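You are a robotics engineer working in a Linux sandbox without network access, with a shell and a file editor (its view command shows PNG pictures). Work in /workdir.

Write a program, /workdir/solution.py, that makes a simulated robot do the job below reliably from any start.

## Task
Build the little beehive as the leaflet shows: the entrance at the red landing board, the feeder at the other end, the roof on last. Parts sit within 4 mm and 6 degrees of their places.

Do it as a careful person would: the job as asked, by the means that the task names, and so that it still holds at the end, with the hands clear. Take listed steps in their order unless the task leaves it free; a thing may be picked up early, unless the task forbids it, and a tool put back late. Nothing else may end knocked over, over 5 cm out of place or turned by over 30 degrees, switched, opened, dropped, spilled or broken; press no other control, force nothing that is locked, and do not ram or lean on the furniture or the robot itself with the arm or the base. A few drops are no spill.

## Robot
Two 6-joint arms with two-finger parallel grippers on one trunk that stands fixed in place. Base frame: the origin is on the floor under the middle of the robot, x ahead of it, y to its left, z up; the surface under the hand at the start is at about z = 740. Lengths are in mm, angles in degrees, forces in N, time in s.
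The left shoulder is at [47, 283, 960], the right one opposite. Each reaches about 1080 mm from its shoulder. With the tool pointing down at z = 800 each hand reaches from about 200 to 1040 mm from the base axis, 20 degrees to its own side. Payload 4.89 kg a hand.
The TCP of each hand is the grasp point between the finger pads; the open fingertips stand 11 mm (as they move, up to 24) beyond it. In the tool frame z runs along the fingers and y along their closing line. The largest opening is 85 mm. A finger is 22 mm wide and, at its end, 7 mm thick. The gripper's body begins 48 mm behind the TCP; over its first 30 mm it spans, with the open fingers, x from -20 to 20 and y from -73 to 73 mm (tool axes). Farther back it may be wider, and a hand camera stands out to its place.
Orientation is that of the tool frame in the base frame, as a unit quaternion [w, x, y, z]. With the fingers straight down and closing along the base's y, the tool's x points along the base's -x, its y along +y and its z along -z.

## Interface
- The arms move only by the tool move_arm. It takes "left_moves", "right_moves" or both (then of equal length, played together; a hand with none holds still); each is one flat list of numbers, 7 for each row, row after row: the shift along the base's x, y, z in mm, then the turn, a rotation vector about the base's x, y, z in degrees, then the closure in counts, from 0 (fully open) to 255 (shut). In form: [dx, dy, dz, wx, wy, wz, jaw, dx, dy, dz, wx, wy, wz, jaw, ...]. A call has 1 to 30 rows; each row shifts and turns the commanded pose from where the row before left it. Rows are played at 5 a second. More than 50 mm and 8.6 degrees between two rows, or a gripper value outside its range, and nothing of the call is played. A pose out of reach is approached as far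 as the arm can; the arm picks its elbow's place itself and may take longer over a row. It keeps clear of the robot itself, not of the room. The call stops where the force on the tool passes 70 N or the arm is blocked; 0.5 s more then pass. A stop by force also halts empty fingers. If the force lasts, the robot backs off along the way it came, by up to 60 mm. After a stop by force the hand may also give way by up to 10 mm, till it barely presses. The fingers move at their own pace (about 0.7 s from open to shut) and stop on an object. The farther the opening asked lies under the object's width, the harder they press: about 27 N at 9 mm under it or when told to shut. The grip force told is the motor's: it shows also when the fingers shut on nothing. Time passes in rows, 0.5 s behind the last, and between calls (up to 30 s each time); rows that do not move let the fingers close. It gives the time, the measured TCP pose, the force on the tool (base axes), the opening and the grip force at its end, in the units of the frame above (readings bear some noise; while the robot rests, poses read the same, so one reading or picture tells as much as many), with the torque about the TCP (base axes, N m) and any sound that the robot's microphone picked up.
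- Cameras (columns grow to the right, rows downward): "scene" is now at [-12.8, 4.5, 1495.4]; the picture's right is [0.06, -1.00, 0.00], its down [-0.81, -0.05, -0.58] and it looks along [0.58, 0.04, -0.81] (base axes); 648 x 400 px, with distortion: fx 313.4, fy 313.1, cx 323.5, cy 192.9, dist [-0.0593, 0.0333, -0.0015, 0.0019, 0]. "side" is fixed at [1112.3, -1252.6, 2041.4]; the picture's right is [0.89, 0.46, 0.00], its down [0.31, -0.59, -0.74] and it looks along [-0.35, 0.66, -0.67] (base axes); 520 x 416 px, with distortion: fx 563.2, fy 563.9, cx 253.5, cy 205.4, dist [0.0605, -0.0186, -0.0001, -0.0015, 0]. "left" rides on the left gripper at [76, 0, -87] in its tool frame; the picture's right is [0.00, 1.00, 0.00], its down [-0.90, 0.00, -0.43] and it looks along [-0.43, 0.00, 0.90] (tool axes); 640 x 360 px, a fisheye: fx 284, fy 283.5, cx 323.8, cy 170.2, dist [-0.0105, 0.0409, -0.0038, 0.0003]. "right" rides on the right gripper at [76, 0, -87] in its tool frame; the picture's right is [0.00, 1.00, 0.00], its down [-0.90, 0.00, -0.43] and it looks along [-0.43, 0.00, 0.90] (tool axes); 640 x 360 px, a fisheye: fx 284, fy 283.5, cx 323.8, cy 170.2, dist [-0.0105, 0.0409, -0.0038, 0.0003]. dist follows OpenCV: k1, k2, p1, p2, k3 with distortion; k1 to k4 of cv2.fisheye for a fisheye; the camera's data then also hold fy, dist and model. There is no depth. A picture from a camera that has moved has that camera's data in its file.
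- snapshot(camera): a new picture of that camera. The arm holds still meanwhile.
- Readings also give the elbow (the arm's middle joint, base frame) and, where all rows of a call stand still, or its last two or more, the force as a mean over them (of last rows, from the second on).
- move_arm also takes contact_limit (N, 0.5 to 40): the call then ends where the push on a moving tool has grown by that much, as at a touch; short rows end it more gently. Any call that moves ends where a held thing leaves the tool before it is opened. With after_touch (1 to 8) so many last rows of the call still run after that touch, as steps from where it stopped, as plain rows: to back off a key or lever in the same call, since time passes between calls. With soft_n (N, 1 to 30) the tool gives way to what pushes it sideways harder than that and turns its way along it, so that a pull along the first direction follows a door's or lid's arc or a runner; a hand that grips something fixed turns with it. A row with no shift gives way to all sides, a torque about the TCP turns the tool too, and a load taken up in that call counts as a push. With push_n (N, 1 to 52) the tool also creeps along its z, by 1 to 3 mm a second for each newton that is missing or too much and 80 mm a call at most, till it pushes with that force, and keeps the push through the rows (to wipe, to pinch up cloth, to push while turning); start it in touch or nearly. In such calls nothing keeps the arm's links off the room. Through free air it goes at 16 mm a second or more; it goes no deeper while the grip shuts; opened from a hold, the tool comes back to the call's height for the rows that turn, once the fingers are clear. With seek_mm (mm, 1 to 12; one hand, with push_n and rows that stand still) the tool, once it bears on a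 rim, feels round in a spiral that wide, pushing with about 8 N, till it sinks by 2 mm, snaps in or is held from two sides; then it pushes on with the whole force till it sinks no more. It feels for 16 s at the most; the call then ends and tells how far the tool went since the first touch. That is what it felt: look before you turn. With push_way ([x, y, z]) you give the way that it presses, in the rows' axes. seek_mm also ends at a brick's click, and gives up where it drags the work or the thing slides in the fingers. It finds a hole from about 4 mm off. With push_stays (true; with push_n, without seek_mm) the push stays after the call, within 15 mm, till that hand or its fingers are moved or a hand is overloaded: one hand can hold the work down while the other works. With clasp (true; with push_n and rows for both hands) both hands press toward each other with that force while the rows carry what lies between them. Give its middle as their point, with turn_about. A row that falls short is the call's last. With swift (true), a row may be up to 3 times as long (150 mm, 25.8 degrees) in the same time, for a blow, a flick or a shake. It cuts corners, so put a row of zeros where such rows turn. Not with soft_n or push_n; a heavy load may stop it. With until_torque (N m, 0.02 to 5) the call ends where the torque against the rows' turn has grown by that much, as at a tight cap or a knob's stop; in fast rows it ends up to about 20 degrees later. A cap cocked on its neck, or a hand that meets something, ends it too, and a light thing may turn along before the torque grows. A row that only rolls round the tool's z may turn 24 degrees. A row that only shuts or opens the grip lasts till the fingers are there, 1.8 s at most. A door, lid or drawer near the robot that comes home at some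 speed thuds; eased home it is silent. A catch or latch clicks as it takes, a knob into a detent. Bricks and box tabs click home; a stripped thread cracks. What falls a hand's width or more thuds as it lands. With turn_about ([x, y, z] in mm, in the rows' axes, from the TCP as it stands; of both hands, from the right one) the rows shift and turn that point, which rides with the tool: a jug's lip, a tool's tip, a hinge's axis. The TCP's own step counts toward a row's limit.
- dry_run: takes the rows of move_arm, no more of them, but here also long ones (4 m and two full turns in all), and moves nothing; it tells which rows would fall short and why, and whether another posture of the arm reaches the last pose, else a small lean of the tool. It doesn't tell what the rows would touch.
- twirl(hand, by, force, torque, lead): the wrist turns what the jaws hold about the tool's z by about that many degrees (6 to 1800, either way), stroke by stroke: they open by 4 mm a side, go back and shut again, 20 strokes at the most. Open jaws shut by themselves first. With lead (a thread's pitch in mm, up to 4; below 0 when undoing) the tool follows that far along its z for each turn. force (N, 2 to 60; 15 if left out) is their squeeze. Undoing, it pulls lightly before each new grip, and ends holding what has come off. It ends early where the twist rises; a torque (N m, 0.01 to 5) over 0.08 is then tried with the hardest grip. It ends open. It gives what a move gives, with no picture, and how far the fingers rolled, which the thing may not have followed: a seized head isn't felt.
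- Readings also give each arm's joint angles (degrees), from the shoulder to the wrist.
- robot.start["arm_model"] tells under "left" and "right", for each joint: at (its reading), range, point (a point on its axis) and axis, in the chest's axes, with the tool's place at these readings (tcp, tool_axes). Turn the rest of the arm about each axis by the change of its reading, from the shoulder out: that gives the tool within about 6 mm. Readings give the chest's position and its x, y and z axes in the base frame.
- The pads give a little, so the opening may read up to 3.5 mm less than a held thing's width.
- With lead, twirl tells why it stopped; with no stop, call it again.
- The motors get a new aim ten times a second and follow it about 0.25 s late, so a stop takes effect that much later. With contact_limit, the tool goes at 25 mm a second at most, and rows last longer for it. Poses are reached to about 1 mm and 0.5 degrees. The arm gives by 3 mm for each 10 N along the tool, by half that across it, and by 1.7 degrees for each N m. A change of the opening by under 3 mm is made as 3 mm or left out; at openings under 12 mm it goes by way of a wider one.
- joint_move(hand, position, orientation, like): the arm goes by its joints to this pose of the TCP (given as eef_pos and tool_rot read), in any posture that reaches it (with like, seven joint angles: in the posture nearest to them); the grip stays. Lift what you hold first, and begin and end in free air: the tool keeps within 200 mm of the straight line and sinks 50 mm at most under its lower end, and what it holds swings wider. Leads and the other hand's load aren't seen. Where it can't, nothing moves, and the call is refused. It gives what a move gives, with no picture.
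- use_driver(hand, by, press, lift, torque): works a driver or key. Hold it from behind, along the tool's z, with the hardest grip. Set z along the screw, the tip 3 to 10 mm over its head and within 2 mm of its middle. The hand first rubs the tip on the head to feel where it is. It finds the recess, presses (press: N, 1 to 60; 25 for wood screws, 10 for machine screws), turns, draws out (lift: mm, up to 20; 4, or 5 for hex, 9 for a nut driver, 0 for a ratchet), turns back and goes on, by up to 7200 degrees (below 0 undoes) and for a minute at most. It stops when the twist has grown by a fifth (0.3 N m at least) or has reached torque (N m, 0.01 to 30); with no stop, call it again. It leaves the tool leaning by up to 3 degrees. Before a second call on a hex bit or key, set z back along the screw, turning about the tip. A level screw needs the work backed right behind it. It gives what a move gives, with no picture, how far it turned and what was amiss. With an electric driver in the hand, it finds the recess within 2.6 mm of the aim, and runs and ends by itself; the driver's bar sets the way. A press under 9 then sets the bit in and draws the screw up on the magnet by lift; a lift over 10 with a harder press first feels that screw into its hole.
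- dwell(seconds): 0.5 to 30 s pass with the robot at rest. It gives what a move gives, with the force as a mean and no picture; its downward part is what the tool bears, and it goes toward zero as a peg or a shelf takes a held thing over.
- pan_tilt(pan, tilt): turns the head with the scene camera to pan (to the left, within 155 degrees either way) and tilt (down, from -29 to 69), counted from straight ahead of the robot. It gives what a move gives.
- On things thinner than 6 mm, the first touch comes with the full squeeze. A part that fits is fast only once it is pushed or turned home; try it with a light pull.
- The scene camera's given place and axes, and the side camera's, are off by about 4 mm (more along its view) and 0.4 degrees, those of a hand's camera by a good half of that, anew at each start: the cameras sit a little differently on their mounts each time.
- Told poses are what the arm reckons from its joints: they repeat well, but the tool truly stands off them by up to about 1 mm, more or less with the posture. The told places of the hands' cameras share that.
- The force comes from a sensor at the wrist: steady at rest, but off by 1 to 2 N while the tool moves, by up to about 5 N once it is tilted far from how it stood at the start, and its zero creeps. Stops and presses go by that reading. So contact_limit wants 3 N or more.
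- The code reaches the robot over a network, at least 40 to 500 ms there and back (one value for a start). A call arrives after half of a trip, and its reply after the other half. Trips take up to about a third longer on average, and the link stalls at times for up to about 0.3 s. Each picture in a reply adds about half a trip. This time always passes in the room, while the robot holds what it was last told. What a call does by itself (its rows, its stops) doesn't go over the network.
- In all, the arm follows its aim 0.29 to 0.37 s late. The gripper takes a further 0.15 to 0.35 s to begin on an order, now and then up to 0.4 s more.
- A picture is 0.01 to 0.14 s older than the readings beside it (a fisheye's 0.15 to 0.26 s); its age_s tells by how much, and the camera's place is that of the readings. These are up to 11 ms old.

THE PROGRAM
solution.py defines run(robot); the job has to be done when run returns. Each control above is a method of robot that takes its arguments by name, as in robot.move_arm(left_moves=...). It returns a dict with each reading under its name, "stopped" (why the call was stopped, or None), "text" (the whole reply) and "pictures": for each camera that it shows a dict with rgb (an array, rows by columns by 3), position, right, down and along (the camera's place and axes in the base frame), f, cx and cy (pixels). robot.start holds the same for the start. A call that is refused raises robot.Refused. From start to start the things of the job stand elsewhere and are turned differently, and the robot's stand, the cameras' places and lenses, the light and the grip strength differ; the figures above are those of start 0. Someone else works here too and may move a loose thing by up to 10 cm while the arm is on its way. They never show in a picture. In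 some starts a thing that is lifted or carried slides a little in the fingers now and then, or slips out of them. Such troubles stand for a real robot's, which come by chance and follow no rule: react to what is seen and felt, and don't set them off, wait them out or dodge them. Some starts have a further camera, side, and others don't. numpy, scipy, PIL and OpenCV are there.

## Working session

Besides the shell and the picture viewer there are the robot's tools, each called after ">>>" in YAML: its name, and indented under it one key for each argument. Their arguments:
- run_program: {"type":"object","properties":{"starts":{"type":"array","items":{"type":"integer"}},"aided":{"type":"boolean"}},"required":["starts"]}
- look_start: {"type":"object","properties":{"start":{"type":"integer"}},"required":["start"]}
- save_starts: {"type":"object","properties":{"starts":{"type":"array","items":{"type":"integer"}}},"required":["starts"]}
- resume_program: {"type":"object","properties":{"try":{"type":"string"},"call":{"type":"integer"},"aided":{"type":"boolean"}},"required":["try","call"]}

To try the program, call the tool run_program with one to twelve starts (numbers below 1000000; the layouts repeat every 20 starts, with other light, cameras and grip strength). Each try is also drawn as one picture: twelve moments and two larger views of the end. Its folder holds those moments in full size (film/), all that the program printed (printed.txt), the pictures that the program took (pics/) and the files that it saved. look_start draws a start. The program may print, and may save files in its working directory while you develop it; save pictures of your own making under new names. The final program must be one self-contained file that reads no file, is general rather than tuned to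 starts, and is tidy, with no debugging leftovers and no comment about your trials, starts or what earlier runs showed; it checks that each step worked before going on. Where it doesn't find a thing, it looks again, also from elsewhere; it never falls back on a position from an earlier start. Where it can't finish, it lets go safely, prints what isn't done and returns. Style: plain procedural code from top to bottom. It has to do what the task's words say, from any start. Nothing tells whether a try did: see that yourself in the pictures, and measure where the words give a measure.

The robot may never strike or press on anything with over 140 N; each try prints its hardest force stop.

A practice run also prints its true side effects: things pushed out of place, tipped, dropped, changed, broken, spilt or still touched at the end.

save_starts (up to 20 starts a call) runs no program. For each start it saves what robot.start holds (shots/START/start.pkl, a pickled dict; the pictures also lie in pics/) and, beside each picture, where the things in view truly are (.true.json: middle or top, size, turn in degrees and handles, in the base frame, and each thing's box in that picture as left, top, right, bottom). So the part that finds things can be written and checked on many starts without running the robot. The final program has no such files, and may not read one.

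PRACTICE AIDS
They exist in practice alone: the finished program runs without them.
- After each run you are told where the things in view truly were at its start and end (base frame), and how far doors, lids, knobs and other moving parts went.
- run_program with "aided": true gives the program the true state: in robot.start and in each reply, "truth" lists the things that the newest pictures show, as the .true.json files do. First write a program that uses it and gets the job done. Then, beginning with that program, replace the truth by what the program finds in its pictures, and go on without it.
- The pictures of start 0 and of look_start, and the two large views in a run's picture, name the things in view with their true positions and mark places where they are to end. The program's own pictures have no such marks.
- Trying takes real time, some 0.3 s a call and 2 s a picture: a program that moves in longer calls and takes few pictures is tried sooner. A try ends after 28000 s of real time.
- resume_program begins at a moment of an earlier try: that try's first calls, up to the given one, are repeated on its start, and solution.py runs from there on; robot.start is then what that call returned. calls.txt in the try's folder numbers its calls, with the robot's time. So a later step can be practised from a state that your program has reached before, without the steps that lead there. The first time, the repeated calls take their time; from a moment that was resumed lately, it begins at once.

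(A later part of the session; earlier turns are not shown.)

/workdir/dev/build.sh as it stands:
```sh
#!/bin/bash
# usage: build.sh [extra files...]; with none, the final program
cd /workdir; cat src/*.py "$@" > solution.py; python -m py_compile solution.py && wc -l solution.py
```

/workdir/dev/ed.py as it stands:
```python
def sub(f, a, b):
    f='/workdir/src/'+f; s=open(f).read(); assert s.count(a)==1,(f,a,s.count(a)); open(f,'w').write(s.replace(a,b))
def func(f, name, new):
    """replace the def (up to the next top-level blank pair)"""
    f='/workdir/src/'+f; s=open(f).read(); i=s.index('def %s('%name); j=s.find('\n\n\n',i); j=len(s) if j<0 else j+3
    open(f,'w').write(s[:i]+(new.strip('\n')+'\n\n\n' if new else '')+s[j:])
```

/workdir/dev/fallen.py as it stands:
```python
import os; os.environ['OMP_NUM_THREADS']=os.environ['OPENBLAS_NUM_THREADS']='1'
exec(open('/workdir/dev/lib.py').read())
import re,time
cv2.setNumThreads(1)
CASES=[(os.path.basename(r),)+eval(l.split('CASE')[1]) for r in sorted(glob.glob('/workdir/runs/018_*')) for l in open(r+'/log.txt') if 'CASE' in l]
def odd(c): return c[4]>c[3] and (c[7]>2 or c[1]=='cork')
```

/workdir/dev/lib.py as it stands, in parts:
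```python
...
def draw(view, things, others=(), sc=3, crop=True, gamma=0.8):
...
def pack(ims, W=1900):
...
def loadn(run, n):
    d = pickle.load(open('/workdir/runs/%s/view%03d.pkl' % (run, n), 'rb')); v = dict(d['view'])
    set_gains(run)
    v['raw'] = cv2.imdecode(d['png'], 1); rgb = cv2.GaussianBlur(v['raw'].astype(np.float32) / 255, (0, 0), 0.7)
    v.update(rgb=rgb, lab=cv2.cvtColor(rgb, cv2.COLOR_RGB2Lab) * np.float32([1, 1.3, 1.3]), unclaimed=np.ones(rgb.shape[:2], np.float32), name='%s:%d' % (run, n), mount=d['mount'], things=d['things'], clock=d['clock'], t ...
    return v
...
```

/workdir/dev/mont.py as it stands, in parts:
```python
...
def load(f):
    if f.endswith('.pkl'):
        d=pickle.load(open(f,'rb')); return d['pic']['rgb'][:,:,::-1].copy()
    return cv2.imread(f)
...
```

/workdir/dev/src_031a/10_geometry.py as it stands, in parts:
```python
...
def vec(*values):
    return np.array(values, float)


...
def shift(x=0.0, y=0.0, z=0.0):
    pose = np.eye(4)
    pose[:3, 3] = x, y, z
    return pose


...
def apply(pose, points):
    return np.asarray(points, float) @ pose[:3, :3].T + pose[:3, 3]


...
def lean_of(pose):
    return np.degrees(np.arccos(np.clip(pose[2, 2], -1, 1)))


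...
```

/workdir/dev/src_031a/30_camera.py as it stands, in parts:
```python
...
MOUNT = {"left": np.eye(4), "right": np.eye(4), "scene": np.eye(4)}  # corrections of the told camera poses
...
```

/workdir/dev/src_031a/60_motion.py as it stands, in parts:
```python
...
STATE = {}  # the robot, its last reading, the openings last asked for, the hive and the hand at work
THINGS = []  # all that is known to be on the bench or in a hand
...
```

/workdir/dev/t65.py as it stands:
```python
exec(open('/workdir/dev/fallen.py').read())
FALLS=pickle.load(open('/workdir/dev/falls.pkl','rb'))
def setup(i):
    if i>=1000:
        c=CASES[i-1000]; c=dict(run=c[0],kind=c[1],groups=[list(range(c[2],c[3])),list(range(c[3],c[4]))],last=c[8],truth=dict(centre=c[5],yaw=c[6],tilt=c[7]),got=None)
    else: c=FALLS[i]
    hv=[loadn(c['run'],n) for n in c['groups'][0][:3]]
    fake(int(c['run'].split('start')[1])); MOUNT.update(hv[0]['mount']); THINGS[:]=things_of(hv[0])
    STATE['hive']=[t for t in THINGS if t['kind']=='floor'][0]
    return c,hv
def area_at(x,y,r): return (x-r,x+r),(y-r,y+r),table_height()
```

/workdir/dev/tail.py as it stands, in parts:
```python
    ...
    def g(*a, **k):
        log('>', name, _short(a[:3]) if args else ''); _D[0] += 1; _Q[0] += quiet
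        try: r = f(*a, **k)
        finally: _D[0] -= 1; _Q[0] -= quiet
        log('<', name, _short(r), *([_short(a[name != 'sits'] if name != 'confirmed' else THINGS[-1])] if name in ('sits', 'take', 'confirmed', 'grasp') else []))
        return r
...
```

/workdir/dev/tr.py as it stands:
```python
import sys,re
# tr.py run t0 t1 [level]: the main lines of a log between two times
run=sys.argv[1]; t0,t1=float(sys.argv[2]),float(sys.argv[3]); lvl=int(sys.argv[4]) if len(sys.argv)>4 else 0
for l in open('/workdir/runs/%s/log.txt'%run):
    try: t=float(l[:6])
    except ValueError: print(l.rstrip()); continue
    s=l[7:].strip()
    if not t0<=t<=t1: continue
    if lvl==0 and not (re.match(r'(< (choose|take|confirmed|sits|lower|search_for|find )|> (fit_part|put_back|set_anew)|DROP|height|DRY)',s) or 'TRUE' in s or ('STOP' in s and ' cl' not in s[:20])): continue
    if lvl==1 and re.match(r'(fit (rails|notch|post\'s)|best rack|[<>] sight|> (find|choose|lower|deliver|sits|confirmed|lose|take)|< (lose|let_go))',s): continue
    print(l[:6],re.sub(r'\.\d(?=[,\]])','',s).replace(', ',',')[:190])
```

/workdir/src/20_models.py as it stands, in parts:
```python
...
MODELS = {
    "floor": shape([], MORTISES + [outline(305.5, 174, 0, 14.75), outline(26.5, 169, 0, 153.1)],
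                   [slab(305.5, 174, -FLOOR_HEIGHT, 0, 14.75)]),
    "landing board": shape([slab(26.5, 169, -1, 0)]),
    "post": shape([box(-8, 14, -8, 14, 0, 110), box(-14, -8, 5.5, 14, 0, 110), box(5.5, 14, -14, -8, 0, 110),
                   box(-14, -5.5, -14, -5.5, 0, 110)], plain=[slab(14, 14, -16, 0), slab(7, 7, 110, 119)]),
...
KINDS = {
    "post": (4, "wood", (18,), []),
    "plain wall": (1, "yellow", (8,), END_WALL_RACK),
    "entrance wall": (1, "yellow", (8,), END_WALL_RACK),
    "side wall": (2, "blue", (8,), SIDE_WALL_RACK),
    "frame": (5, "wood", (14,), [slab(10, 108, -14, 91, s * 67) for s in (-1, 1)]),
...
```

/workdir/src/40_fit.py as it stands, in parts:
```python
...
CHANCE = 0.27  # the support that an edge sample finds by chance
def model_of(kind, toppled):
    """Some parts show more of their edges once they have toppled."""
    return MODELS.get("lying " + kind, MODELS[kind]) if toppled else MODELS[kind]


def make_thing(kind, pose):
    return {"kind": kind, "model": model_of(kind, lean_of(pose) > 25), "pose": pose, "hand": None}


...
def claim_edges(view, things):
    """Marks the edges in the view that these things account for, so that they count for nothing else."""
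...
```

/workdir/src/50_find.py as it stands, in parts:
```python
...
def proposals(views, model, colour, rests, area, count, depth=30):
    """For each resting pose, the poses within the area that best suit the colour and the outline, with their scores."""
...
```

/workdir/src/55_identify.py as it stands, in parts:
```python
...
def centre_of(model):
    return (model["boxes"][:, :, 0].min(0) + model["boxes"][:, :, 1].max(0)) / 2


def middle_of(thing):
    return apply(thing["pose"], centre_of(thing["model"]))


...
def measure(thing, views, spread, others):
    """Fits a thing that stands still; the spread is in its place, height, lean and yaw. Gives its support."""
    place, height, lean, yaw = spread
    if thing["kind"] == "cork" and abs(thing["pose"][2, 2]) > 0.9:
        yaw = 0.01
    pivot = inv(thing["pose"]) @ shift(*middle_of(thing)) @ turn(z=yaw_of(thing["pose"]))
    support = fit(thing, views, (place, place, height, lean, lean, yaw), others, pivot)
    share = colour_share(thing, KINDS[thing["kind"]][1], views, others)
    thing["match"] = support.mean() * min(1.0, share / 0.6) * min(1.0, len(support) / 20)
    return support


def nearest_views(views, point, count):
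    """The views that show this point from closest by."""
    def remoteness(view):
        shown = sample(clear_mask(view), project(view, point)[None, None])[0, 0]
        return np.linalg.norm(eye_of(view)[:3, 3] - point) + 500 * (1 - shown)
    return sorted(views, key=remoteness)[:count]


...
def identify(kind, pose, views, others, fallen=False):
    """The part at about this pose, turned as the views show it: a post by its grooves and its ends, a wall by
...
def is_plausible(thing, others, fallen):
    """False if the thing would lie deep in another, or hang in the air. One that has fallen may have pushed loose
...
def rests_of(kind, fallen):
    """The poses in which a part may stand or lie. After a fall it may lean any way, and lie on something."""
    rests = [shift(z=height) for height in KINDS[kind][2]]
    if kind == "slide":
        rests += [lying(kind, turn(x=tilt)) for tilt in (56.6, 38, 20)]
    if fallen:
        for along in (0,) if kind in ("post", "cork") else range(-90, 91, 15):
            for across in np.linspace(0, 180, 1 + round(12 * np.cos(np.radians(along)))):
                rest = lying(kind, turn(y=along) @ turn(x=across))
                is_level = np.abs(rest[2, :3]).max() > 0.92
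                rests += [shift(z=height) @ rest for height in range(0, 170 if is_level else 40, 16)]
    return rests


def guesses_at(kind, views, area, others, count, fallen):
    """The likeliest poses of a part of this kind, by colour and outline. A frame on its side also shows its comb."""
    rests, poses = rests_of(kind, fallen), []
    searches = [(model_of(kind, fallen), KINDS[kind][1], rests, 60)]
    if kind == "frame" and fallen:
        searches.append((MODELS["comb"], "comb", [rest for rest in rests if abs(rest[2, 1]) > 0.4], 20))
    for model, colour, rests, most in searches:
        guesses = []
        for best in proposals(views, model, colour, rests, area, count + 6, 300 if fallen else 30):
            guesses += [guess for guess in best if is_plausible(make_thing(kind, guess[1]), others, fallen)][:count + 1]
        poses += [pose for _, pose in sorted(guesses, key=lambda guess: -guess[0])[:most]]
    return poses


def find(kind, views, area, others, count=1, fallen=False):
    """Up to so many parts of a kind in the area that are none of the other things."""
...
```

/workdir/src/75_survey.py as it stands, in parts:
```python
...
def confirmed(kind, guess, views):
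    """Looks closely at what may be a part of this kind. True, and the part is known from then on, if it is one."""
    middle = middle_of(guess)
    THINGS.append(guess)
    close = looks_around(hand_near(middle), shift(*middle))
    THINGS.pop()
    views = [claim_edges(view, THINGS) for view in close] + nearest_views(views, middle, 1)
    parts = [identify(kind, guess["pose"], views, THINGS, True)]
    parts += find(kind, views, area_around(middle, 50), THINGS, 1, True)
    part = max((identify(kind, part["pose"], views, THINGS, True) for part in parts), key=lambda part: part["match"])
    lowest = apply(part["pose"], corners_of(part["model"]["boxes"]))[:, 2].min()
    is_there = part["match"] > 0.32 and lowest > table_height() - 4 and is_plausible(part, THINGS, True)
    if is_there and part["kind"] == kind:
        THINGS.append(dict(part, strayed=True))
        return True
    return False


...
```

View /workdir/v/a.png

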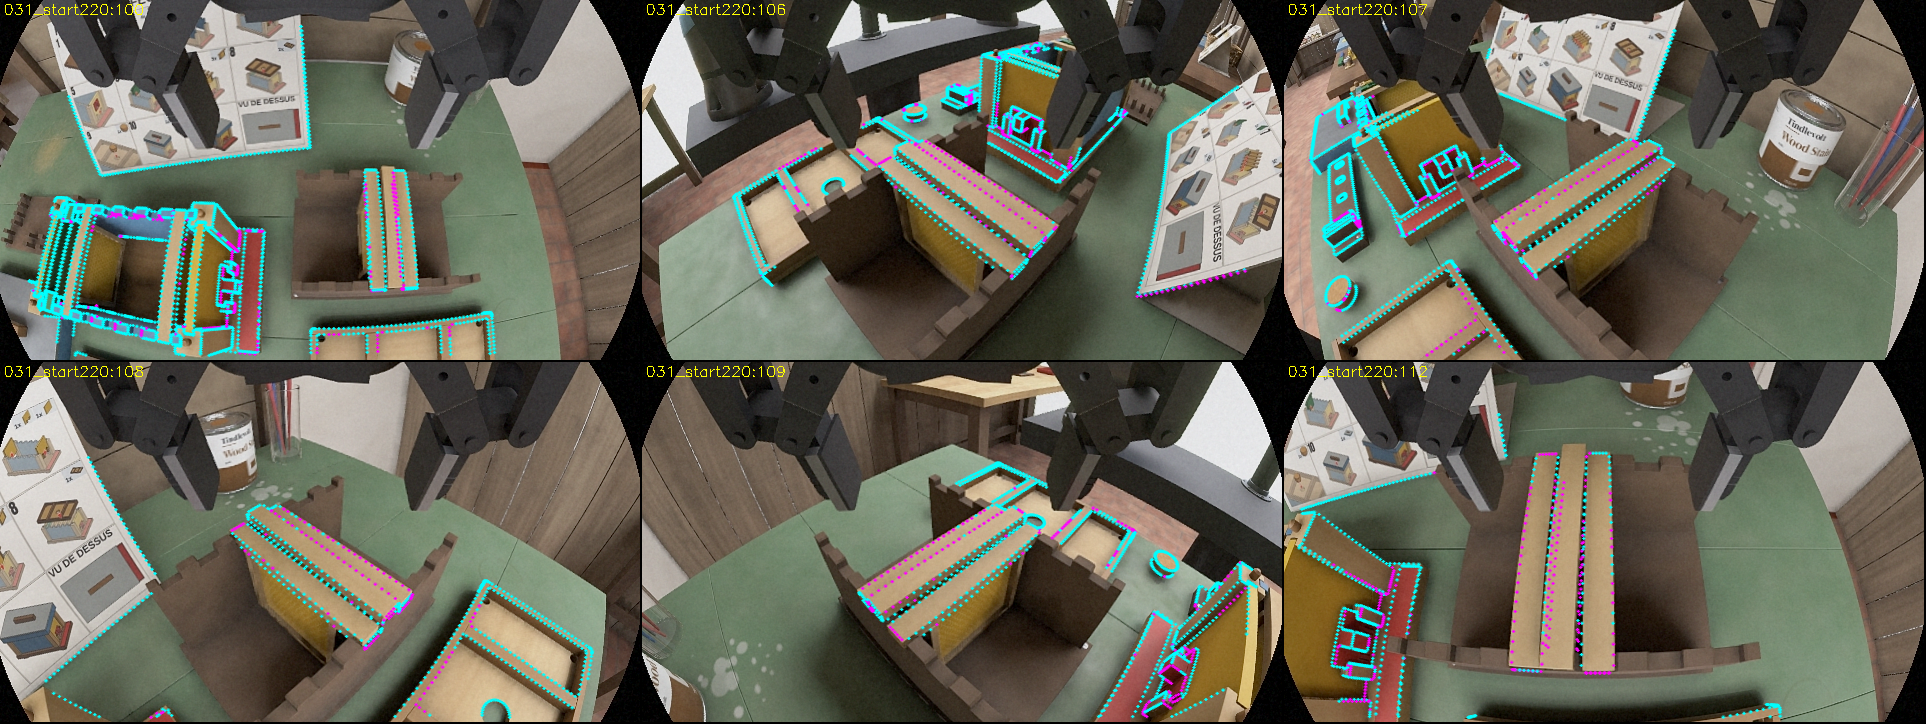

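```bash
cd /workdir && python dev/tr.py 031_start224 644 1700 0 | cut -c1-170 | head -32; grep -n -A6 "DROP" runs/031_start224/log.txt | grep LOOK | cut -c1-100
```

```text
 644.2 < sits True feeder[635,101,779,0,-0,-0]m0.67
 644.2 > fit_part (frame,[90,0,17,0,0,90])
 644.2 < choose (right,frame[702,-405,752,0,-0,179]m0.60,grip[0,-0,105,180,0,-0],[90,0,17,0,0,-90])
 664.2 < take True frame[0,0,106,180,0,-0]m0.76
 664.2 DROP frame 13 18
 672.3 LOOK 72 right TRUE comb frame off [5,20,-81] yaw 75.1 tilt 53
 672.3 < lower False
 685.7 < find (frame[649,-10,819,10,-19,11]m0.30)
 739.5 < find ()
 739.5 < confirmed False post rack[470,-77,757,0,-0,-90]m0.42
 787.0 < find (frame[643,-36,822,5,13,-172]m0.28)
 840.7 < find ()
 840.7 < confirmed False post rack[470,-77,757,0,-0,-90]m0.42
 888.4 < find ()
 932.6 < find ()
 976.9 < find ()
1022.9 < find ()
1067.2 < find ()
1067.2 < search_for False
1100.7 < choose (right,frame[701,-261,753,0,-0,0]m0.58,grip[-0,0,105,180,0,180],[90,0,17,0,0,90])
1132.6 < take True frame[0,0,106,180,0,180]m0.77
1136.6 LOOK 105 right TRUE comb frame off [-0,0,0] yaw -90.2 tilt 0
1143.3 LOOK 106 right TRUE comb frame off [0,-1,0] yaw -90.6 tilt 2
1149.5 LOOK 107 right TRUE comb frame off [0,-1,0] yaw -90.0 tilt 2
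1149.5 height 5.38 lean 0.4
1152.0 height 5.38 lean 0.3
1152.0 < lower True
1158.4 < sits True frame[634,-80,781,-0,-0,-0]m0.63
1158.4 > fit_part (frame,[-54,0,17,0,0,90])
1158.4 < choose (right,frame[701,-297,753,-0,-0,-0]m0.62,grip[-0,0,105,180,0,180],[-54,0,17,0,0,90])
1174.3 < take True frame[0,0,105,180,0,180]m0.77
1174.3 DROP frame 16 20
796- 672.3      LOOK 72 right TRUE comb frame off [5.1, 20.1, -81.9] yaw 75.1 tilt 53
996-1182.4      LOOK 110 right TRUE syrup feeder off [0.7, 36.7, -132.8] yaw 90.3 tilt 0
```

```bash
cd /workdir && python - <<'E'
exec(open('/workdir/dev/lib.py').read())
ims=[]
for n in (74,77,79,107,112,113):
    v=loadn('031_start224',n); MOUNT.update(v['mount']); ims.append(draw(v,[],[],sc=1,crop=False))
    print(n,[(t['centre'],t['yaw'],t['tilt']) for t in v['truth'] if 'frame' in t['name'] and t['centre'][1]>-200])
cv2.imwrite('/workdir/v/a.png',pack(ims,1930))
E
```

```text
74 [([639.0, -61.0, 877.0], -105.0, 53)]
77 [([639.0, -61.0, 877.0], -105.0, 53)]
79 [([639.0, -61.0, 877.0], -105.0, 53)]
107 [([635.0, -81.0, 834.0], -90.0, 2), ([628.0, -41.0, 821.0], -90.0, 8)]
112 [([628.0, -80.0, 820.0], -90.0, 8), ([628.0, 67.0, 820.0], -90.0, 8), ([628.0, -41.0, 820.0], -90.0, 8)]
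113 [([628.0, -80.0, 820.0], -90.0, 8), ([628.0, 67.0, 820.0], -90.0, 8), ([628.0, -41.0, 820.0], -90.0, 8)]
```

View /workdir/v/a.png

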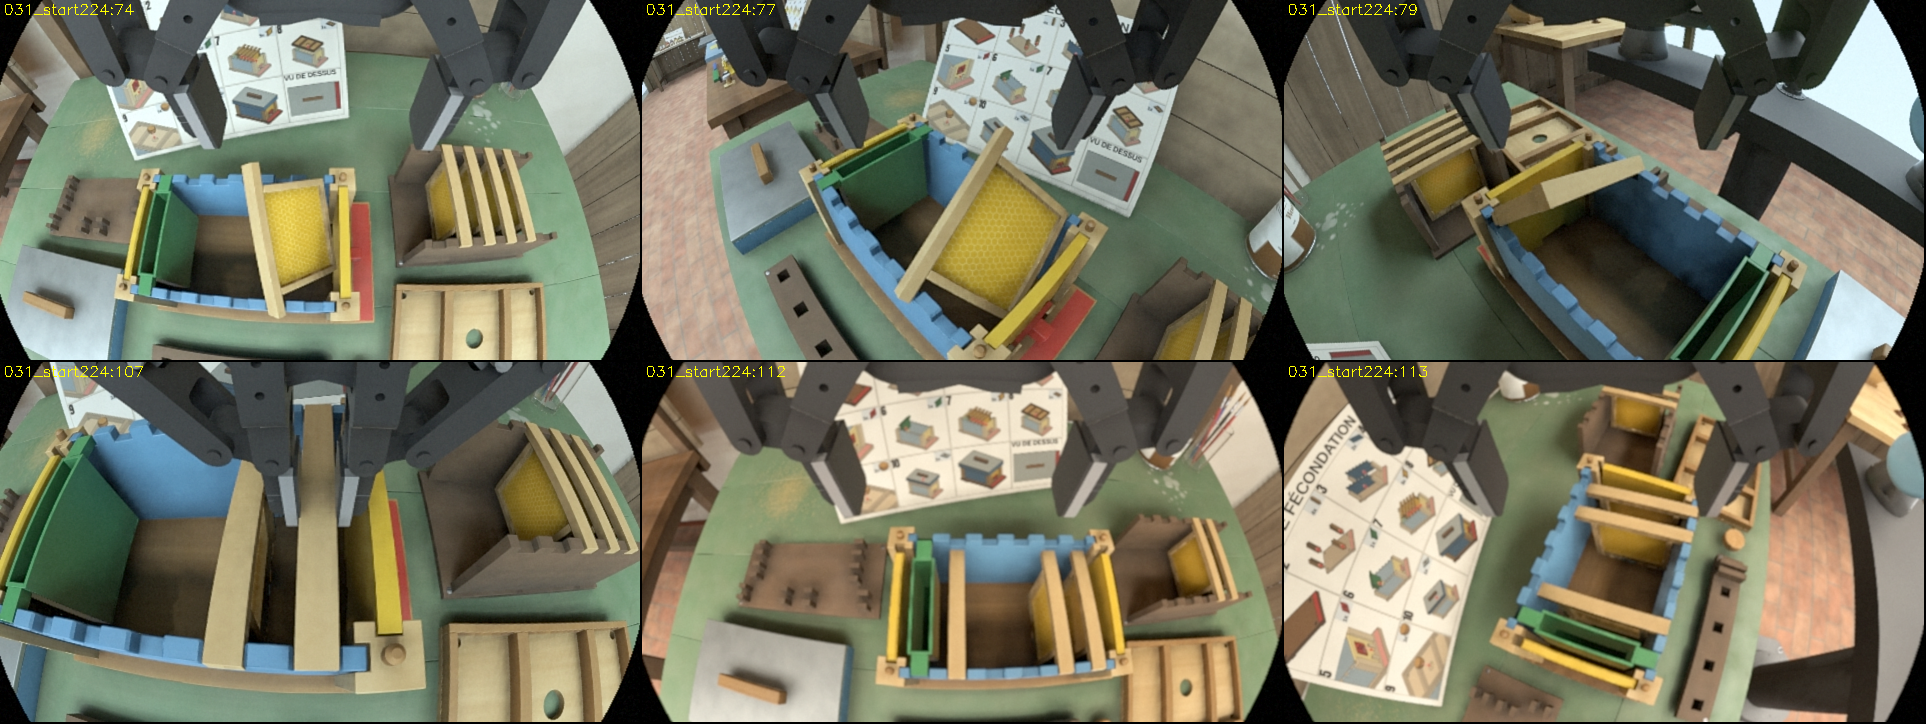

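```bash
cd /workdir && cp -r src dev/src_031 && python - <<'E'
exec(open('dev/ed.py').read())
sub('55_identify.py','''                is_level = np.abs(rest[2, :3]).max() > 0.92
                rests += [shift(z=height) @ rest for height in range(0, 170 if is_level else 40, 16)]
''','''                top = 170 if np.abs(rest[2, :3]).max() > 0.92 else 140
                rests += [shift(z=height) @ rest for height in range(0, top, 16)]
''')
sub('55_identify.py','''    thing["match"] = support.mean() * min(1.0, share / 0.6) * min(1.0, len(support) / 20)
''','''    thing.update(match=support.mean() * min(1.0, share / 0.6) * min(1.0, len(support) / 20), samples=len(support))
''')
sub('75_survey.py','''    part = max((identify(kind, part["pose"], views, THINGS, True) for part in parts), key=lambda part: part["match"])
''','''    parts = [identify(kind, part["pose"], views, THINGS, True) for part in parts]
    part = max(parts, key=lambda part: (part["match"] - CHANCE) * np.sqrt(part["samples"]))
''')
E
cat dev/t64.py | head -40; cp dev/falls.pkl dev/falls_old.pkl
```

```text
exec(open('/workdir/dev/lib.py').read())
import os,re
# library of falls: every search_for with a last-seen pose that follows a failed lower
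out=[]
for r in sorted(glob.glob('/workdir/runs/0[123]*_start*')):
    if not os.path.exists(r+'/log.txt'): continue
    run=os.path.basename(r)
    if run<'016' or run[:3]=='018': continue
    L=open(r+'/log.txt').read().split('\n')
    for i,l in enumerate(L):
        m=re.search(r'> search_for \(([a-z ]+), (\[.*\])\)',l)
        if not m: continue
        back=' '.join(L[max(0,i-4):i])
        if '< lower False' not in back and 'sits False' not in back: continue
        kind=m[1]; last=eval(m[2]); d=len(l[7:])-len(l[7:].lstrip()); j=i+1
        while j<len(L)-1 and not ('< search_for' in L[j]): j+=1
        groups=[[]]
        for x in L[i:j]:
            if '> confirmed' in x or '< confirmed' in x: groups.append([])
            k=re.search(r'LOOK (\d+)',x)
            if k: groups[-1].append(int(k[1]))
        groups=[g for g in groups if g]
        if not groups: continue
        conf=[x for x in L[i:j] if '< confirmed True' in x and '[' in x]; got=eval(re.search(r'(\[.*\])',conf[0])[1]) if conf else None
        k=i
        while k>0 and '> fit_part' not in L[k]: k-=1
        forced=any('DROP' in x for x in L[k:i])
        res=[x for x in L[j:] if '< fit_part' in x][:1]
        v=loadn(run,groups[0][min(1,len(groups[0])-1)]); tr=None
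        if v['truth']:
            known=[middle_of(t) for t in things_of(v) if t['kind']==kind]
            name={'plain wall':'end wall','crown board':'crown','slide':'slide'}.get(kind,kind)
            c=[t for t in v['truth'] if name in t['name'] and 'rack' not in t['name'] and all(np.linalg.norm(k-t['centre'])>12 for k in known)]
            if c: tr=max(c,key=lambda t:(t['tilt']>2,-abs(t['centre'][2]-820)>-12 and -1 or 0,-np.linalg.norm(vec(*t['centre'][:2])-last[:2])))
        out.append(dict(run=run,kind=kind,last=last,groups=groups,got=got,truth=tr,forced=forced,ok=bool(res and 'True' in res[0])))
pickle.dump(out,open('/workdir/dev/falls.pkl','wb'))
for n,c in sorted(enumerate(out),key=lambda e:e[1]['kind']):
    t=c['truth']
    print(n,c['run'].replace('_start','_'),c['kind'],'F' if c['forced'] else 'NAT','ok' if c['ok'] else 'FAIL',[len(g) for g in c['groups']][:5],'got',c['got'] and [round(x) for x in c['got']],'true',t and ([round(x) for x in t['centre']],t['yaw'],t['tilt']))
```

```bash
cd /workdir && python dev/t64.py | grep " 031_" | cut -c1-150; cat > dev/t78.py <<'E'
exec(open('/workdir/dev/t65.py').read())
if os.environ.get('OLD'):
    for _f in ('50_find','55_identify'): exec(open('/workdir/dev/src_029/%s.py'%_f).read())
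def one(i):
    c,hv=setup(i); t=time.time(); kind=c['kind']; tr=c['truth']
    if not os.environ.get('OLD'): hv=[claim_edges(v,THINGS) for v in hv]
    x=max(c['last'][0],STATE['hive']['pose'][0,3]-110)
    F=find(kind,hv,area_at(*c['last'][:2],200),THINGS,3,True)
    return '%d %s t%d z%d (%.0fs) '%(i,kind[:5],tr['tilt'],tr['centre'][2],time.time()-t)+''.join('[%.2f %.0f]'%(p['match'],np.linalg.norm(middle_of(p)-tr['centre'])) for p in F)
if __name__=='__main__':
    from multiprocessing import Pool
    ids=[int(a) for a in sys.argv[1:]] or [i for i,c in enumerate(FALLS) if i>=56 and c['truth'] and c['truth']['centre'][2]>700 and (c['truth']['tilt']>15 or c['run']>'031') and np.abs(vec(*c['truth']['centre'][:2])-c['last'][:2]).max()<200][::-1]
    print(len(ids),flush=True)
    with Pool(2) as P:
        for s in P.imap(one,ids,1): print(s,flush=True)
E
nohup python dev/t78.py > /tmp/t78.txt 2>&1 &
```

```text
135 031_224 cork NAT FAIL [3, 4] got [658, 37, 791, 57, 5, 177] true None
129 031_220 frame F ok [3, 4] got [602, -261, 754, 0, 0, 180] true ([602, -261, 800], -90.0, 0)
130 031_220 frame F FAIL [3, 4, 4] got [612, -316, 738, 0, 0, 178] true ([603, -316, 808], -91.0, 0)
131 031_223 frame F ok [3, 4] got [501, -227, 757, 0, 3, 178] true ([499, -228, 804], -92.0, 3)
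132 031_223 frame F ok [3, 4, 3, 3, 3] got [379, 19, 808, 71, -51, 97] true ([424, 12, 817], 72.0, 78)
133 031_224 frame F ok [3, 4, 3, 4, 15] got None true ([639, -61, 877], -105.0, 53)
134 031_224 frame F ok [21, 4] got None true ([628, 67, 820], -90.0, 8)
136 031_226 frame F ok [3, 4] got [545, -259, 753, 0, 0, 0] true ([545, -260, 800], -90.0, 0)
137 031_226 frame F ok [3, 4] got [474, -139, 883, 90, 2, 135] true ([506, -107, 883], 127.0, 90)
138 031_227 frame F ok [3, 4] got [483, -240, 764, 6, 0, 180] true ([483, -237, 810], -90.0, 8)
139 031_227 frame F ok [3, 4] got [477, -266, 789, 0, 76, 180] true ([432, -266, 800], -90.0, 75)
140 031_233 frame F ok [3, 4] got [500, -161, 754, 0, 0, 0] true ([501, -161, 800], -90.0, 0)
141 031_233 frame F ok [3, 4] got [437, 126, 782, 0, 0, 0] true ([436, 127, 828], -90.0, 0)
```

```bash
sleep 570; cat /tmp/t78.txt
```

```text
34
141 frame t0 z828 (126s) [0.45 2][0.42 238]
140 frame t0 z800 (163s) [0.61 3][0.33 201]
139 frame t75 z800 (176s) [0.40 2]
138 frame t8 z810 (155s) 
137 frame t90 z883 (157s) [0.36 1]
136 frame t0 z800 (162s) [0.60 2]
```

```bash
cd /workdir && pkill -f t78.py; mkdir -p /tmp/g && cat > dev/t79.py <<'E'
exec(open('/workdir/dev/t65.py').read())
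# caches all plausible guesses of the wide search
def one(i):
    c,hv=setup(i); t=time.time(); kind=c['kind']; kind='plain wall' if kind=='entrance wall' else kind
    hv=[claim_edges(v,THINGS) for v in hv]; rests=rests_of(kind,True); S=[(model_of(kind,True),KINDS[kind][1],rests)]
    if kind=='frame': S.append((MODELS['comb'],'comb',[r for r in rests if abs(r[2,1])>.4]))
    out=[]
    for m,col,rs in S:
        G=[]
        for best in proposals(hv,m,col,rs,area_at(*c['last'][:2],200),9,300):
            G+=[g for g in best if is_plausible(make_thing(kind,g[1]),THINGS,True)][:4]
        out.append(sorted(G,key=lambda g:-g[0]))
    pickle.dump(out,open('/tmp/g/%d.pkl'%i,'wb'))
    return i,round(time.time()-t)
if __name__=='__main__':
    from multiprocessing import Pool
    ids=[i for i,c in enumerate(FALLS) if i>=56 and c['truth'] and c['truth']['centre'][2]>700 and (c['truth']['tilt']>15 or i in (130,131,134,138)) and np.abs(vec(*c['truth']['centre'][:2])-c['last'][:2]).max()<200][::-1]
    print(len(ids),flush=True)
    with Pool(2) as P:
        for s in P.imap(one,ids,1): print(s,end=' ',flush=True)
E
python dev/t79.py
```

```text
30
(139, 165) (138, 148) (137, 147) (134, 135) (133, 147) (132, 148) 
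Still running in the background as job /tmp/bash_jobs.1000/15728cce7c90 (pid 7076).
```

```bash
cd /workdir; ls /tmp/g | wc -l; cat > dev/t80.py <<'E'
exec(open('/workdir/dev/t65.py').read())
def thin(G,kind,most,per,rad):
    out=[]; mids=[]
    for s,p in G:
        m=apply(p,centre_of(MODELS[kind]))
        if sum(np.linalg.norm((m-k)[:2])<rad for k in mids)<per: out.append(p); mids.append(m)
        if len(out)>=most: break
    return out
def one(i):
    c,hv=setup(i); kind=c['kind']; kind='plain wall' if kind=='entrance wall' else kind; tr=c['truth']
    hv=[claim_edges(v,THINGS) for v in hv]; S=pickle.load(open('/tmp/g/%d.pkl'%i,'rb')); memo={}
    def idn(p):
        k=p.tobytes()
        if k not in memo: memo[k]=identify(kind,p,nearest_views(hv,apply(p,centre_of(MODELS[kind])),5),THINGS,True)
        return memo[k]
    s='%d %s t%d z%d '%(i,kind[:5],tr['tilt'],tr['centre'][2])
    for per,rad in ((99,0),(10,25),(5,20)):
        C=[idn(p) for G,most in zip(S,(60,20)) for p in thin(G,kind,most,per,rad)]; F=[]
        for t in sorted(C,key=lambda t:-t['match']):
            if t['match']>.25 and is_plausible(t,THINGS+F,True): F.append(t)
        s+=' | '+' '.join('%.2f/%.0f'%(p['match'],np.linalg.norm(middle_of(p)-tr['centre'])) for p in F[:3])
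    return s
if __name__=='__main__':
    from multiprocessing import Pool
    ids=[int(a) for a in sys.argv[1:]] or sorted(int(f[7:-4]) for f in glob.glob('/tmp/g/*.pkl'))[::-1]
    with Pool(2) as P:
        for s in P.imap(one,ids,1): print(s,flush=True)
E
python dev/t80.py
```

```text
30
139 frame t75 z800  | 0.40/2 | 0.40/2 | 0.40/2 0.33/116
138 frame t8 z810  |  |  | 
137 frame t90 z883  | 0.36/1 | 0.36/1 | 0.36/1
134 frame t8 z820  |  |  | 
133 frame t53 z877  | 0.38/1 | 0.38/1 | 0.38/1
132 frame t78 z817  | 0.37/202 0.29/209 | 0.37/202 0.29/209 | 0.37/202 0.34/215
131 frame t3 z804  | 0.67/1 | 0.67/1 | 0.67/1
130 frame t0 z808  | 0.39/217 0.37/3 | 0.39/217 0.37/3 | 0.39/217 0.37/3
128 frame t89 z771  | 0.46/1 | 0.46/1 | 0.46/1
126 post t90 z772  | 0.57/1 0.38/31 | 0.57/1 0.38/28 | 0.57/1
125 plain t80 z775  | 0.62/203 0.53/3 0.34/22 | 0.62/203 0.53/3 0.29/62 | 0.62/203 0.53/3 0.29/62
123 post t90 z778  | 0.50/3 | 0.50/3 | 0.50/3 0.25/289
122 plain t82 z776  | 0.74/194 0.61/2 0.36/20 | 0.74/194 0.61/2 0.32/74 | 0.74/184 0.61/2 0.32/74
121 side  t102 z769  | 0.50/1 0.26/18 | 0.50/1 | 0.50/1
120 post t90 z772  | 0.55/1 0.29/51 | 0.55/1 0.29/51 | 0.51/0 0.29/51
119 plain t90 z782  | 0.74/1 0.70/93 0.28/43 | 0.74/1 0.70/93 0.26/91 | 0.74/1 0.70/93
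116 side  t169 z839  | 0.27/51 | 0.27/51 | 
114 post t90 z778  | 0.59/1 | 0.59/1 | 0.59/1
111 frame t90 z748  | 0.46/3 0.32/264 0.31/353 | 0.46/3 0.32/264 0.31/353 | 0.46/3 0.32/264 0.31/353
110 feede t76 z824  | 0.46/1 | 0.46/1 | 0.46/1
109 frame t75 z892  | 0.36/1 | 0.42/285 0.36/1 0.26/237 | 0.42/285 0.39/230 0.36/1
108 feede t76 z824  | 0.43/3 | 0.43/3 | 0.43/3
103 frame t90 z772  | 0.32/0 | 0.32/0 | 0.32/0
101 post t90 z778  | 0.63/2 | 0.63/2 | 0.63/2
93 feede t90 z752  | 0.39/2 0.28/3 | 0.39/2 0.28/3 | 0.39/2 0.28/3
83 post t90 z754  | 0.53/3 0.27/48 | 0.53/3 | 0.53/3
82 plain t22 z843  |  |  | 
70 plain t88 z768  | 0.70/1 | 0.70/1 | 0.69/1
68 post t90 z778  | 0.46/141 0.43/5 0.29/145 | 0.46/141 0.43/5 0.29/145 | 0.46/141 0.43/5 0.29/145
65 slide t180 z763  | 0.63/1 | 0.63/1 | 0.63/1
```

```bash
cd /workdir && python dev/tr.py 031_start227 668 780 0 | cut -c1-170 | head -8; python dev/tr.py 031_start223 930 1300 0 | cut -c1-170 | head -16; cat > dev/t81.py <<'E'
exec(open('/workdir/dev/t65.py').read())
ims=[]
for i in map(int,sys.argv[1:]):
    c,hv=setup(i); kind=c['kind']; tr=c['truth']; hv=[claim_edges(v,THINGS) for v in hv]
    S=pickle.load(open('/tmp/g/%d.pkl'%i,'rb')); print(i,c['run'],tr['centre'],tr['tilt'],'got',c['got'],c['ok'])
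    for G in S:
        d=[np.linalg.norm(apply(p,centre_of(MODELS[kind]))-tr['centre']) for s,p in G]; near=[k for k in range(len(G)) if d[k]<20][:4]
        P=[identify(kind,G[k][1],hv,THINGS,True) for k in near]
        print('  n',len(G),'top %.2f 60th %.2f'%(G[0][0],G[min(59,len(G)-1)][0]),['#%d %.2f d%.0f L%.0f> m%.2f d%.0f pl%d'%(k,G[k][0],d[k],lean_of(G[k][1]),p['match'],np.linalg.norm(middle_of(p)-tr['centre']),is_plausible(p,THINGS,True)) for k,p in zip(near,P)])
    ims.append(draw(hv[1],[],THINGS,sc=1,crop=False))
cv2.imwrite('/workdir/v/a.png',pack(ims,1930))
E
python dev/t81.py 138 132 116 82 134
```

```text
 668.3 < sits True feeder[483,0,779,0,0,-179]m0.69
 668.3 > fit_part (frame,[90,0,17,0,0,90])
 668.3 < choose (right,frame[552,-505,752,0,-0,179]m0.58,grip[0,-0,105,180,0,-0],[90,0,17,0,0,-90])
 688.7 < take True frame[0,0,105,180,0,-0]m0.68
 688.7 DROP frame 13 19
 696.0 LOOK 78 right TRUE entrance wall off [0,-32,-139] yaw 179.7 tilt 0
 696.0 < lower False
 708.6 < find (frame[481,-243,765,8,-0,179]m0.35)
 932.9 < take True frame[0,0,98,180,0,-0]m0.78
 932.9 DROP frame 11 19
 940.9 LOOK 93 right TRUE comb frame off [-7,-52,-129] yaw 89.9 tilt 0
 940.9 < lower False
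 955.8 < find (frame[253,129,783,-3,-16,-80]m0.33,frame[255,-91,787,-2,-7,-85]m0.33,frame[257,10,786,2,19,101]m0.28)
1013.0 < find ()
1013.0 < confirmed False post rack[269,-77,757,0,-0,-90]m0.46
1066.8 < find ()
1066.8 < confirmed False post rack[269,-77,757,0,-0,-90]m0.46
1113.8 < find ()
1113.8 < confirmed False post rack[269,-77,757,0,-0,-90]m0.46
1153.9 < find (frame[191,151,759,17,1,90]m0.48,frame[376,15,809,72,-46,94]m0.32)
1205.0 < find ()
1205.0 < confirmed False post rack[269,-77,757,0,-0,-90]m0.46
1254.0 < find ()
1254.0 < confirmed True frame[379,18,807,70,-51,96]m0.35
138 031_start227 [483.0, -237.0, 810.0] 8 got [482.7, -240.0, 764.0, 6.0, 0.1, 179.8] True
  n 2214 top 0.24 60th 0.18 ['#104 0.14 d8 L15> m0.35 d2 pl1', '#236 0.11 d19 L30> m0.15 d19 pl1', '#581 0.09 d19 L33> m0.15 d18 pl1', '#647 0.09 d14 L35> m0.07 d10 pl0']
  n 3 top 0.05 60th 0.04 []
132 031_start223 [424.0, 12.0, 817.0] 78 got [379.1, 18.9, 807.8, 70.9, -51.2, 96.7] True
  n 2688 top 0.26 60th 0.18 ['#108 0.16 d8 L74> m0.28 d4 pl1', '#147 0.14 d10 L59> m0.14 d9 pl1', '#172 0.13 d17 L60> m0.08 d13 pl1', '#249 0.12 d10 L180> m0.06 d10 pl1']
  n 165 top 0.17 60th 0.08 ['#0 0.17 d14 L90> m0.05 d14 pl1', '#2 0.15 d16 L76> m0.01 d15 pl1', '#9 0.12 d14 L59> m0.04 d12 pl1', '#23 0.10 d13 L104> m0.02 d15 pl1']
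116 028_start120 [606.0, -27.0, 839.0] 169 got None False
  n 101 top 0.13 60th 0.05 ['#10 0.09 d15 L97> m0.17 d12 pl0', '#71 0.05 d13 L104> m0.09 d15 pl0']
82 024_start26 [488.0, 127.0, 843.0] 22 got None False
  n 159 top 0.18 60th 0.07 ['#0 0.18 d18 L90> m0.20 d15 pl0', '#1 0.18 d18 L90> m0.19 d15 pl0', '#28 0.08 d15 L83> m0.13 d18 pl0']
134 031_start224 [628.0, 67.0, 820.0] 8 got None True
  n 2647 top 0.32 60th 0.20 ['#22 0.24 d15 L0> m0.06 d5 pl0', '#39 0.21 d18 L15> m0.03 d8 pl0', '#44 0.21 d15 L75> m0.01 d8 pl1']
  n 26 top 0.09 60th 0.04 []
```

View /workdir/v/a.png

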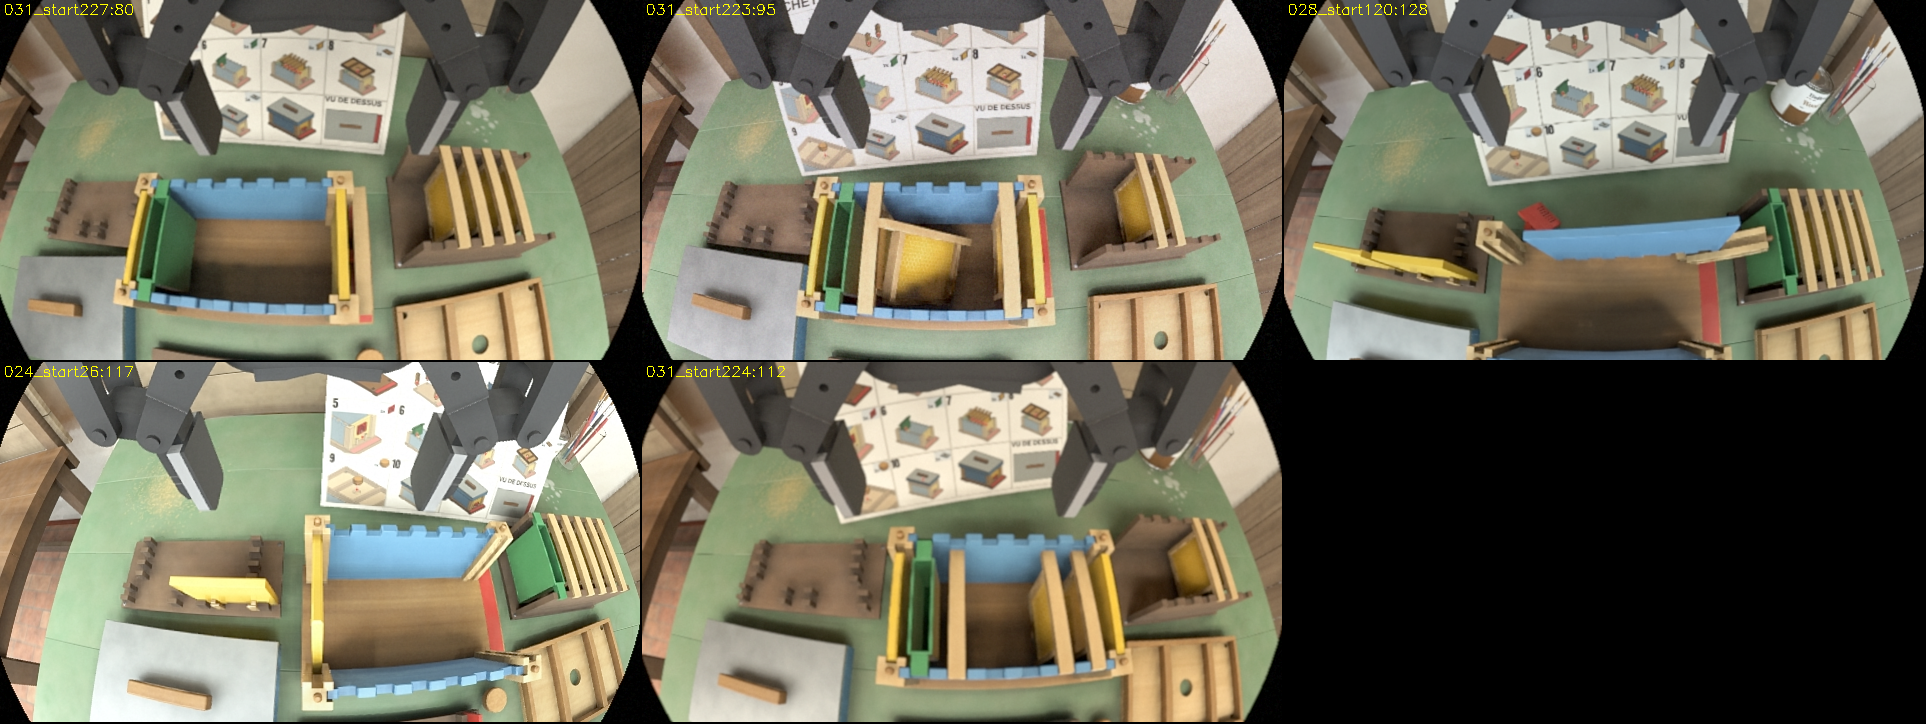

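```bash
cd /workdir && python - <<'E'
exec(open('dev/ed.py').read())
sub('55_identify.py','KINDS[kind][1], rests, 60)]','KINDS[kind][1], rests, 120)]')
E
cat > dev/t82.py <<'E'
exec(open('/workdir/dev/t65.py').read())
# the match of parts that were found again and fitted, without and with claimed edges: far views, close views
def one(i):
    c,hv=setup(i); kind=c['kind']; g=c['got']; T=shift(*g[:3]); T[:3,:3]=Rotation.from_euler('xyz',g[3:],degrees=True).as_matrix()
    close=[loadn(c['run'],n) for n in c['groups'][-1][-4:]]; r=[]
    for vs in (hv,close):
        r.append(identify(kind,T,vs,THINGS,True)['match']); vs=[claim_edges(v,THINGS) for v in vs]; r.append(identify(kind,T,vs,THINGS,True)['match'])
    return i,kind,round(lean_of(T)),round(T[2,3]),np.round(r,2)
if __name__=='__main__':
    from multiprocessing import Pool
    ids=[i for i,c in enumerate(FALLS) if c['got'] and c['ok'] and c['run']>='021' and len(c['groups'])>1 and len(c['groups'][0])>=3]
    with Pool(2) as P: R=P.map(one,ids,1)
    for k in KINDS:
        a=np.array([r[4] for r in R if r[1]==k])
        if len(a): print(k,len(a),'median',np.median(a,0),'min',a.min(0))
    for r in R:
        if (r[4][1]<.3 and r[4][0]>r[4][1]+.02) or r[4][3]<.38: print(r,FALLS[r[0]]['run'])
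E
time python dev/t82.py
```

```text
post 6 median [0.58 0.52 0.52 0.48] min [0.45 0.44 0.42 0.42]
plain wall 7 median [0.56 0.54 0.46 0.46] min [0.27 0.14 0.23 0.08]
entrance wall 4 median [0.66 0.66 0.57 0.55] min [0.62 0.61 0.53 0.48]
side wall 11 median [0.51 0.48 0.5  0.48] min [0.44 0.42 0.4  0.39]
frame 15 median [0.61 0.37 0.51 0.38] min [0.29 0.   0.32 0.01]
feeder 4 median [0.53 0.51 0.52 0.48] min [0.43 0.41 0.47 0.42]
crown board 4 median [0.6  0.6  0.54 0.54] min [0.52 0.49 0.49 0.48]
roof 2 median [0.66 0.66 0.48 0.48] min [0.64 0.64 0.46 0.45]
(72, 'plain wall', 9, 747, array([0.43, 0.43, 0.33, 0.33])) 024_start23
(85, 'plain wall', 10, 756, array([0.27, 0.14, 0.23, 0.08])) 024_start28
(88, 'plain wall', 90, 801, array([0.44, 0.39, 0.25, 0.24])) 024_start30
(94, 'frame', 1, 754, array([0.61, 0.03, 0.57, 0.01])) 025_start20
(98, 'frame', 0, 754, array([0.78, 0.05, 0.62, 0.03])) 025_start23
(105, 'frame', 0, 754, array([0.62, 0.  , 0.53, 0.02])) 025_start27
(127, 'frame', 5, 770, array([0.29, 0.06, 0.39, 0.06])) 030_start218
(128, 'frame', 5, 770, array([0.43, 0.06, 0.32, 0.02])) 030_start219
(137, 'frame', 90, 883, array([0.41, 0.36, 0.39, 0.32])) 031_start226
(139, 'frame', 76, 789, array([0.42, 0.39, 0.39, 0.35])) 031_start227
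real	1m30.181s
user	2m44.440s
sys	0m8.079s
```

```bash
cd /workdir && python - <<'E'
exec(open('dev/ed.py').read())
sub('75_survey.py','part["match"] > 0.32','part["match"] > 0.29')
E
dev/build.sh && cp -r src dev/src_032 && cp solution.py dev/solution_032.py && awk 'length>125' solution.py | wc -l; python -m pyflakes solution.py 2>&1 | head; grep -n -E "open\(|pickle|truth|print\(" solution.py; diff dev/solution_029.py solution.py | grep -c '^[<>]'
```

```text
1811 solution.py
0
python3.13: No module named pyflakes
1811:    print("Not fitted: " + ", ".join(kind for kind, _ in left) if left else "The hive is built.")
96
```

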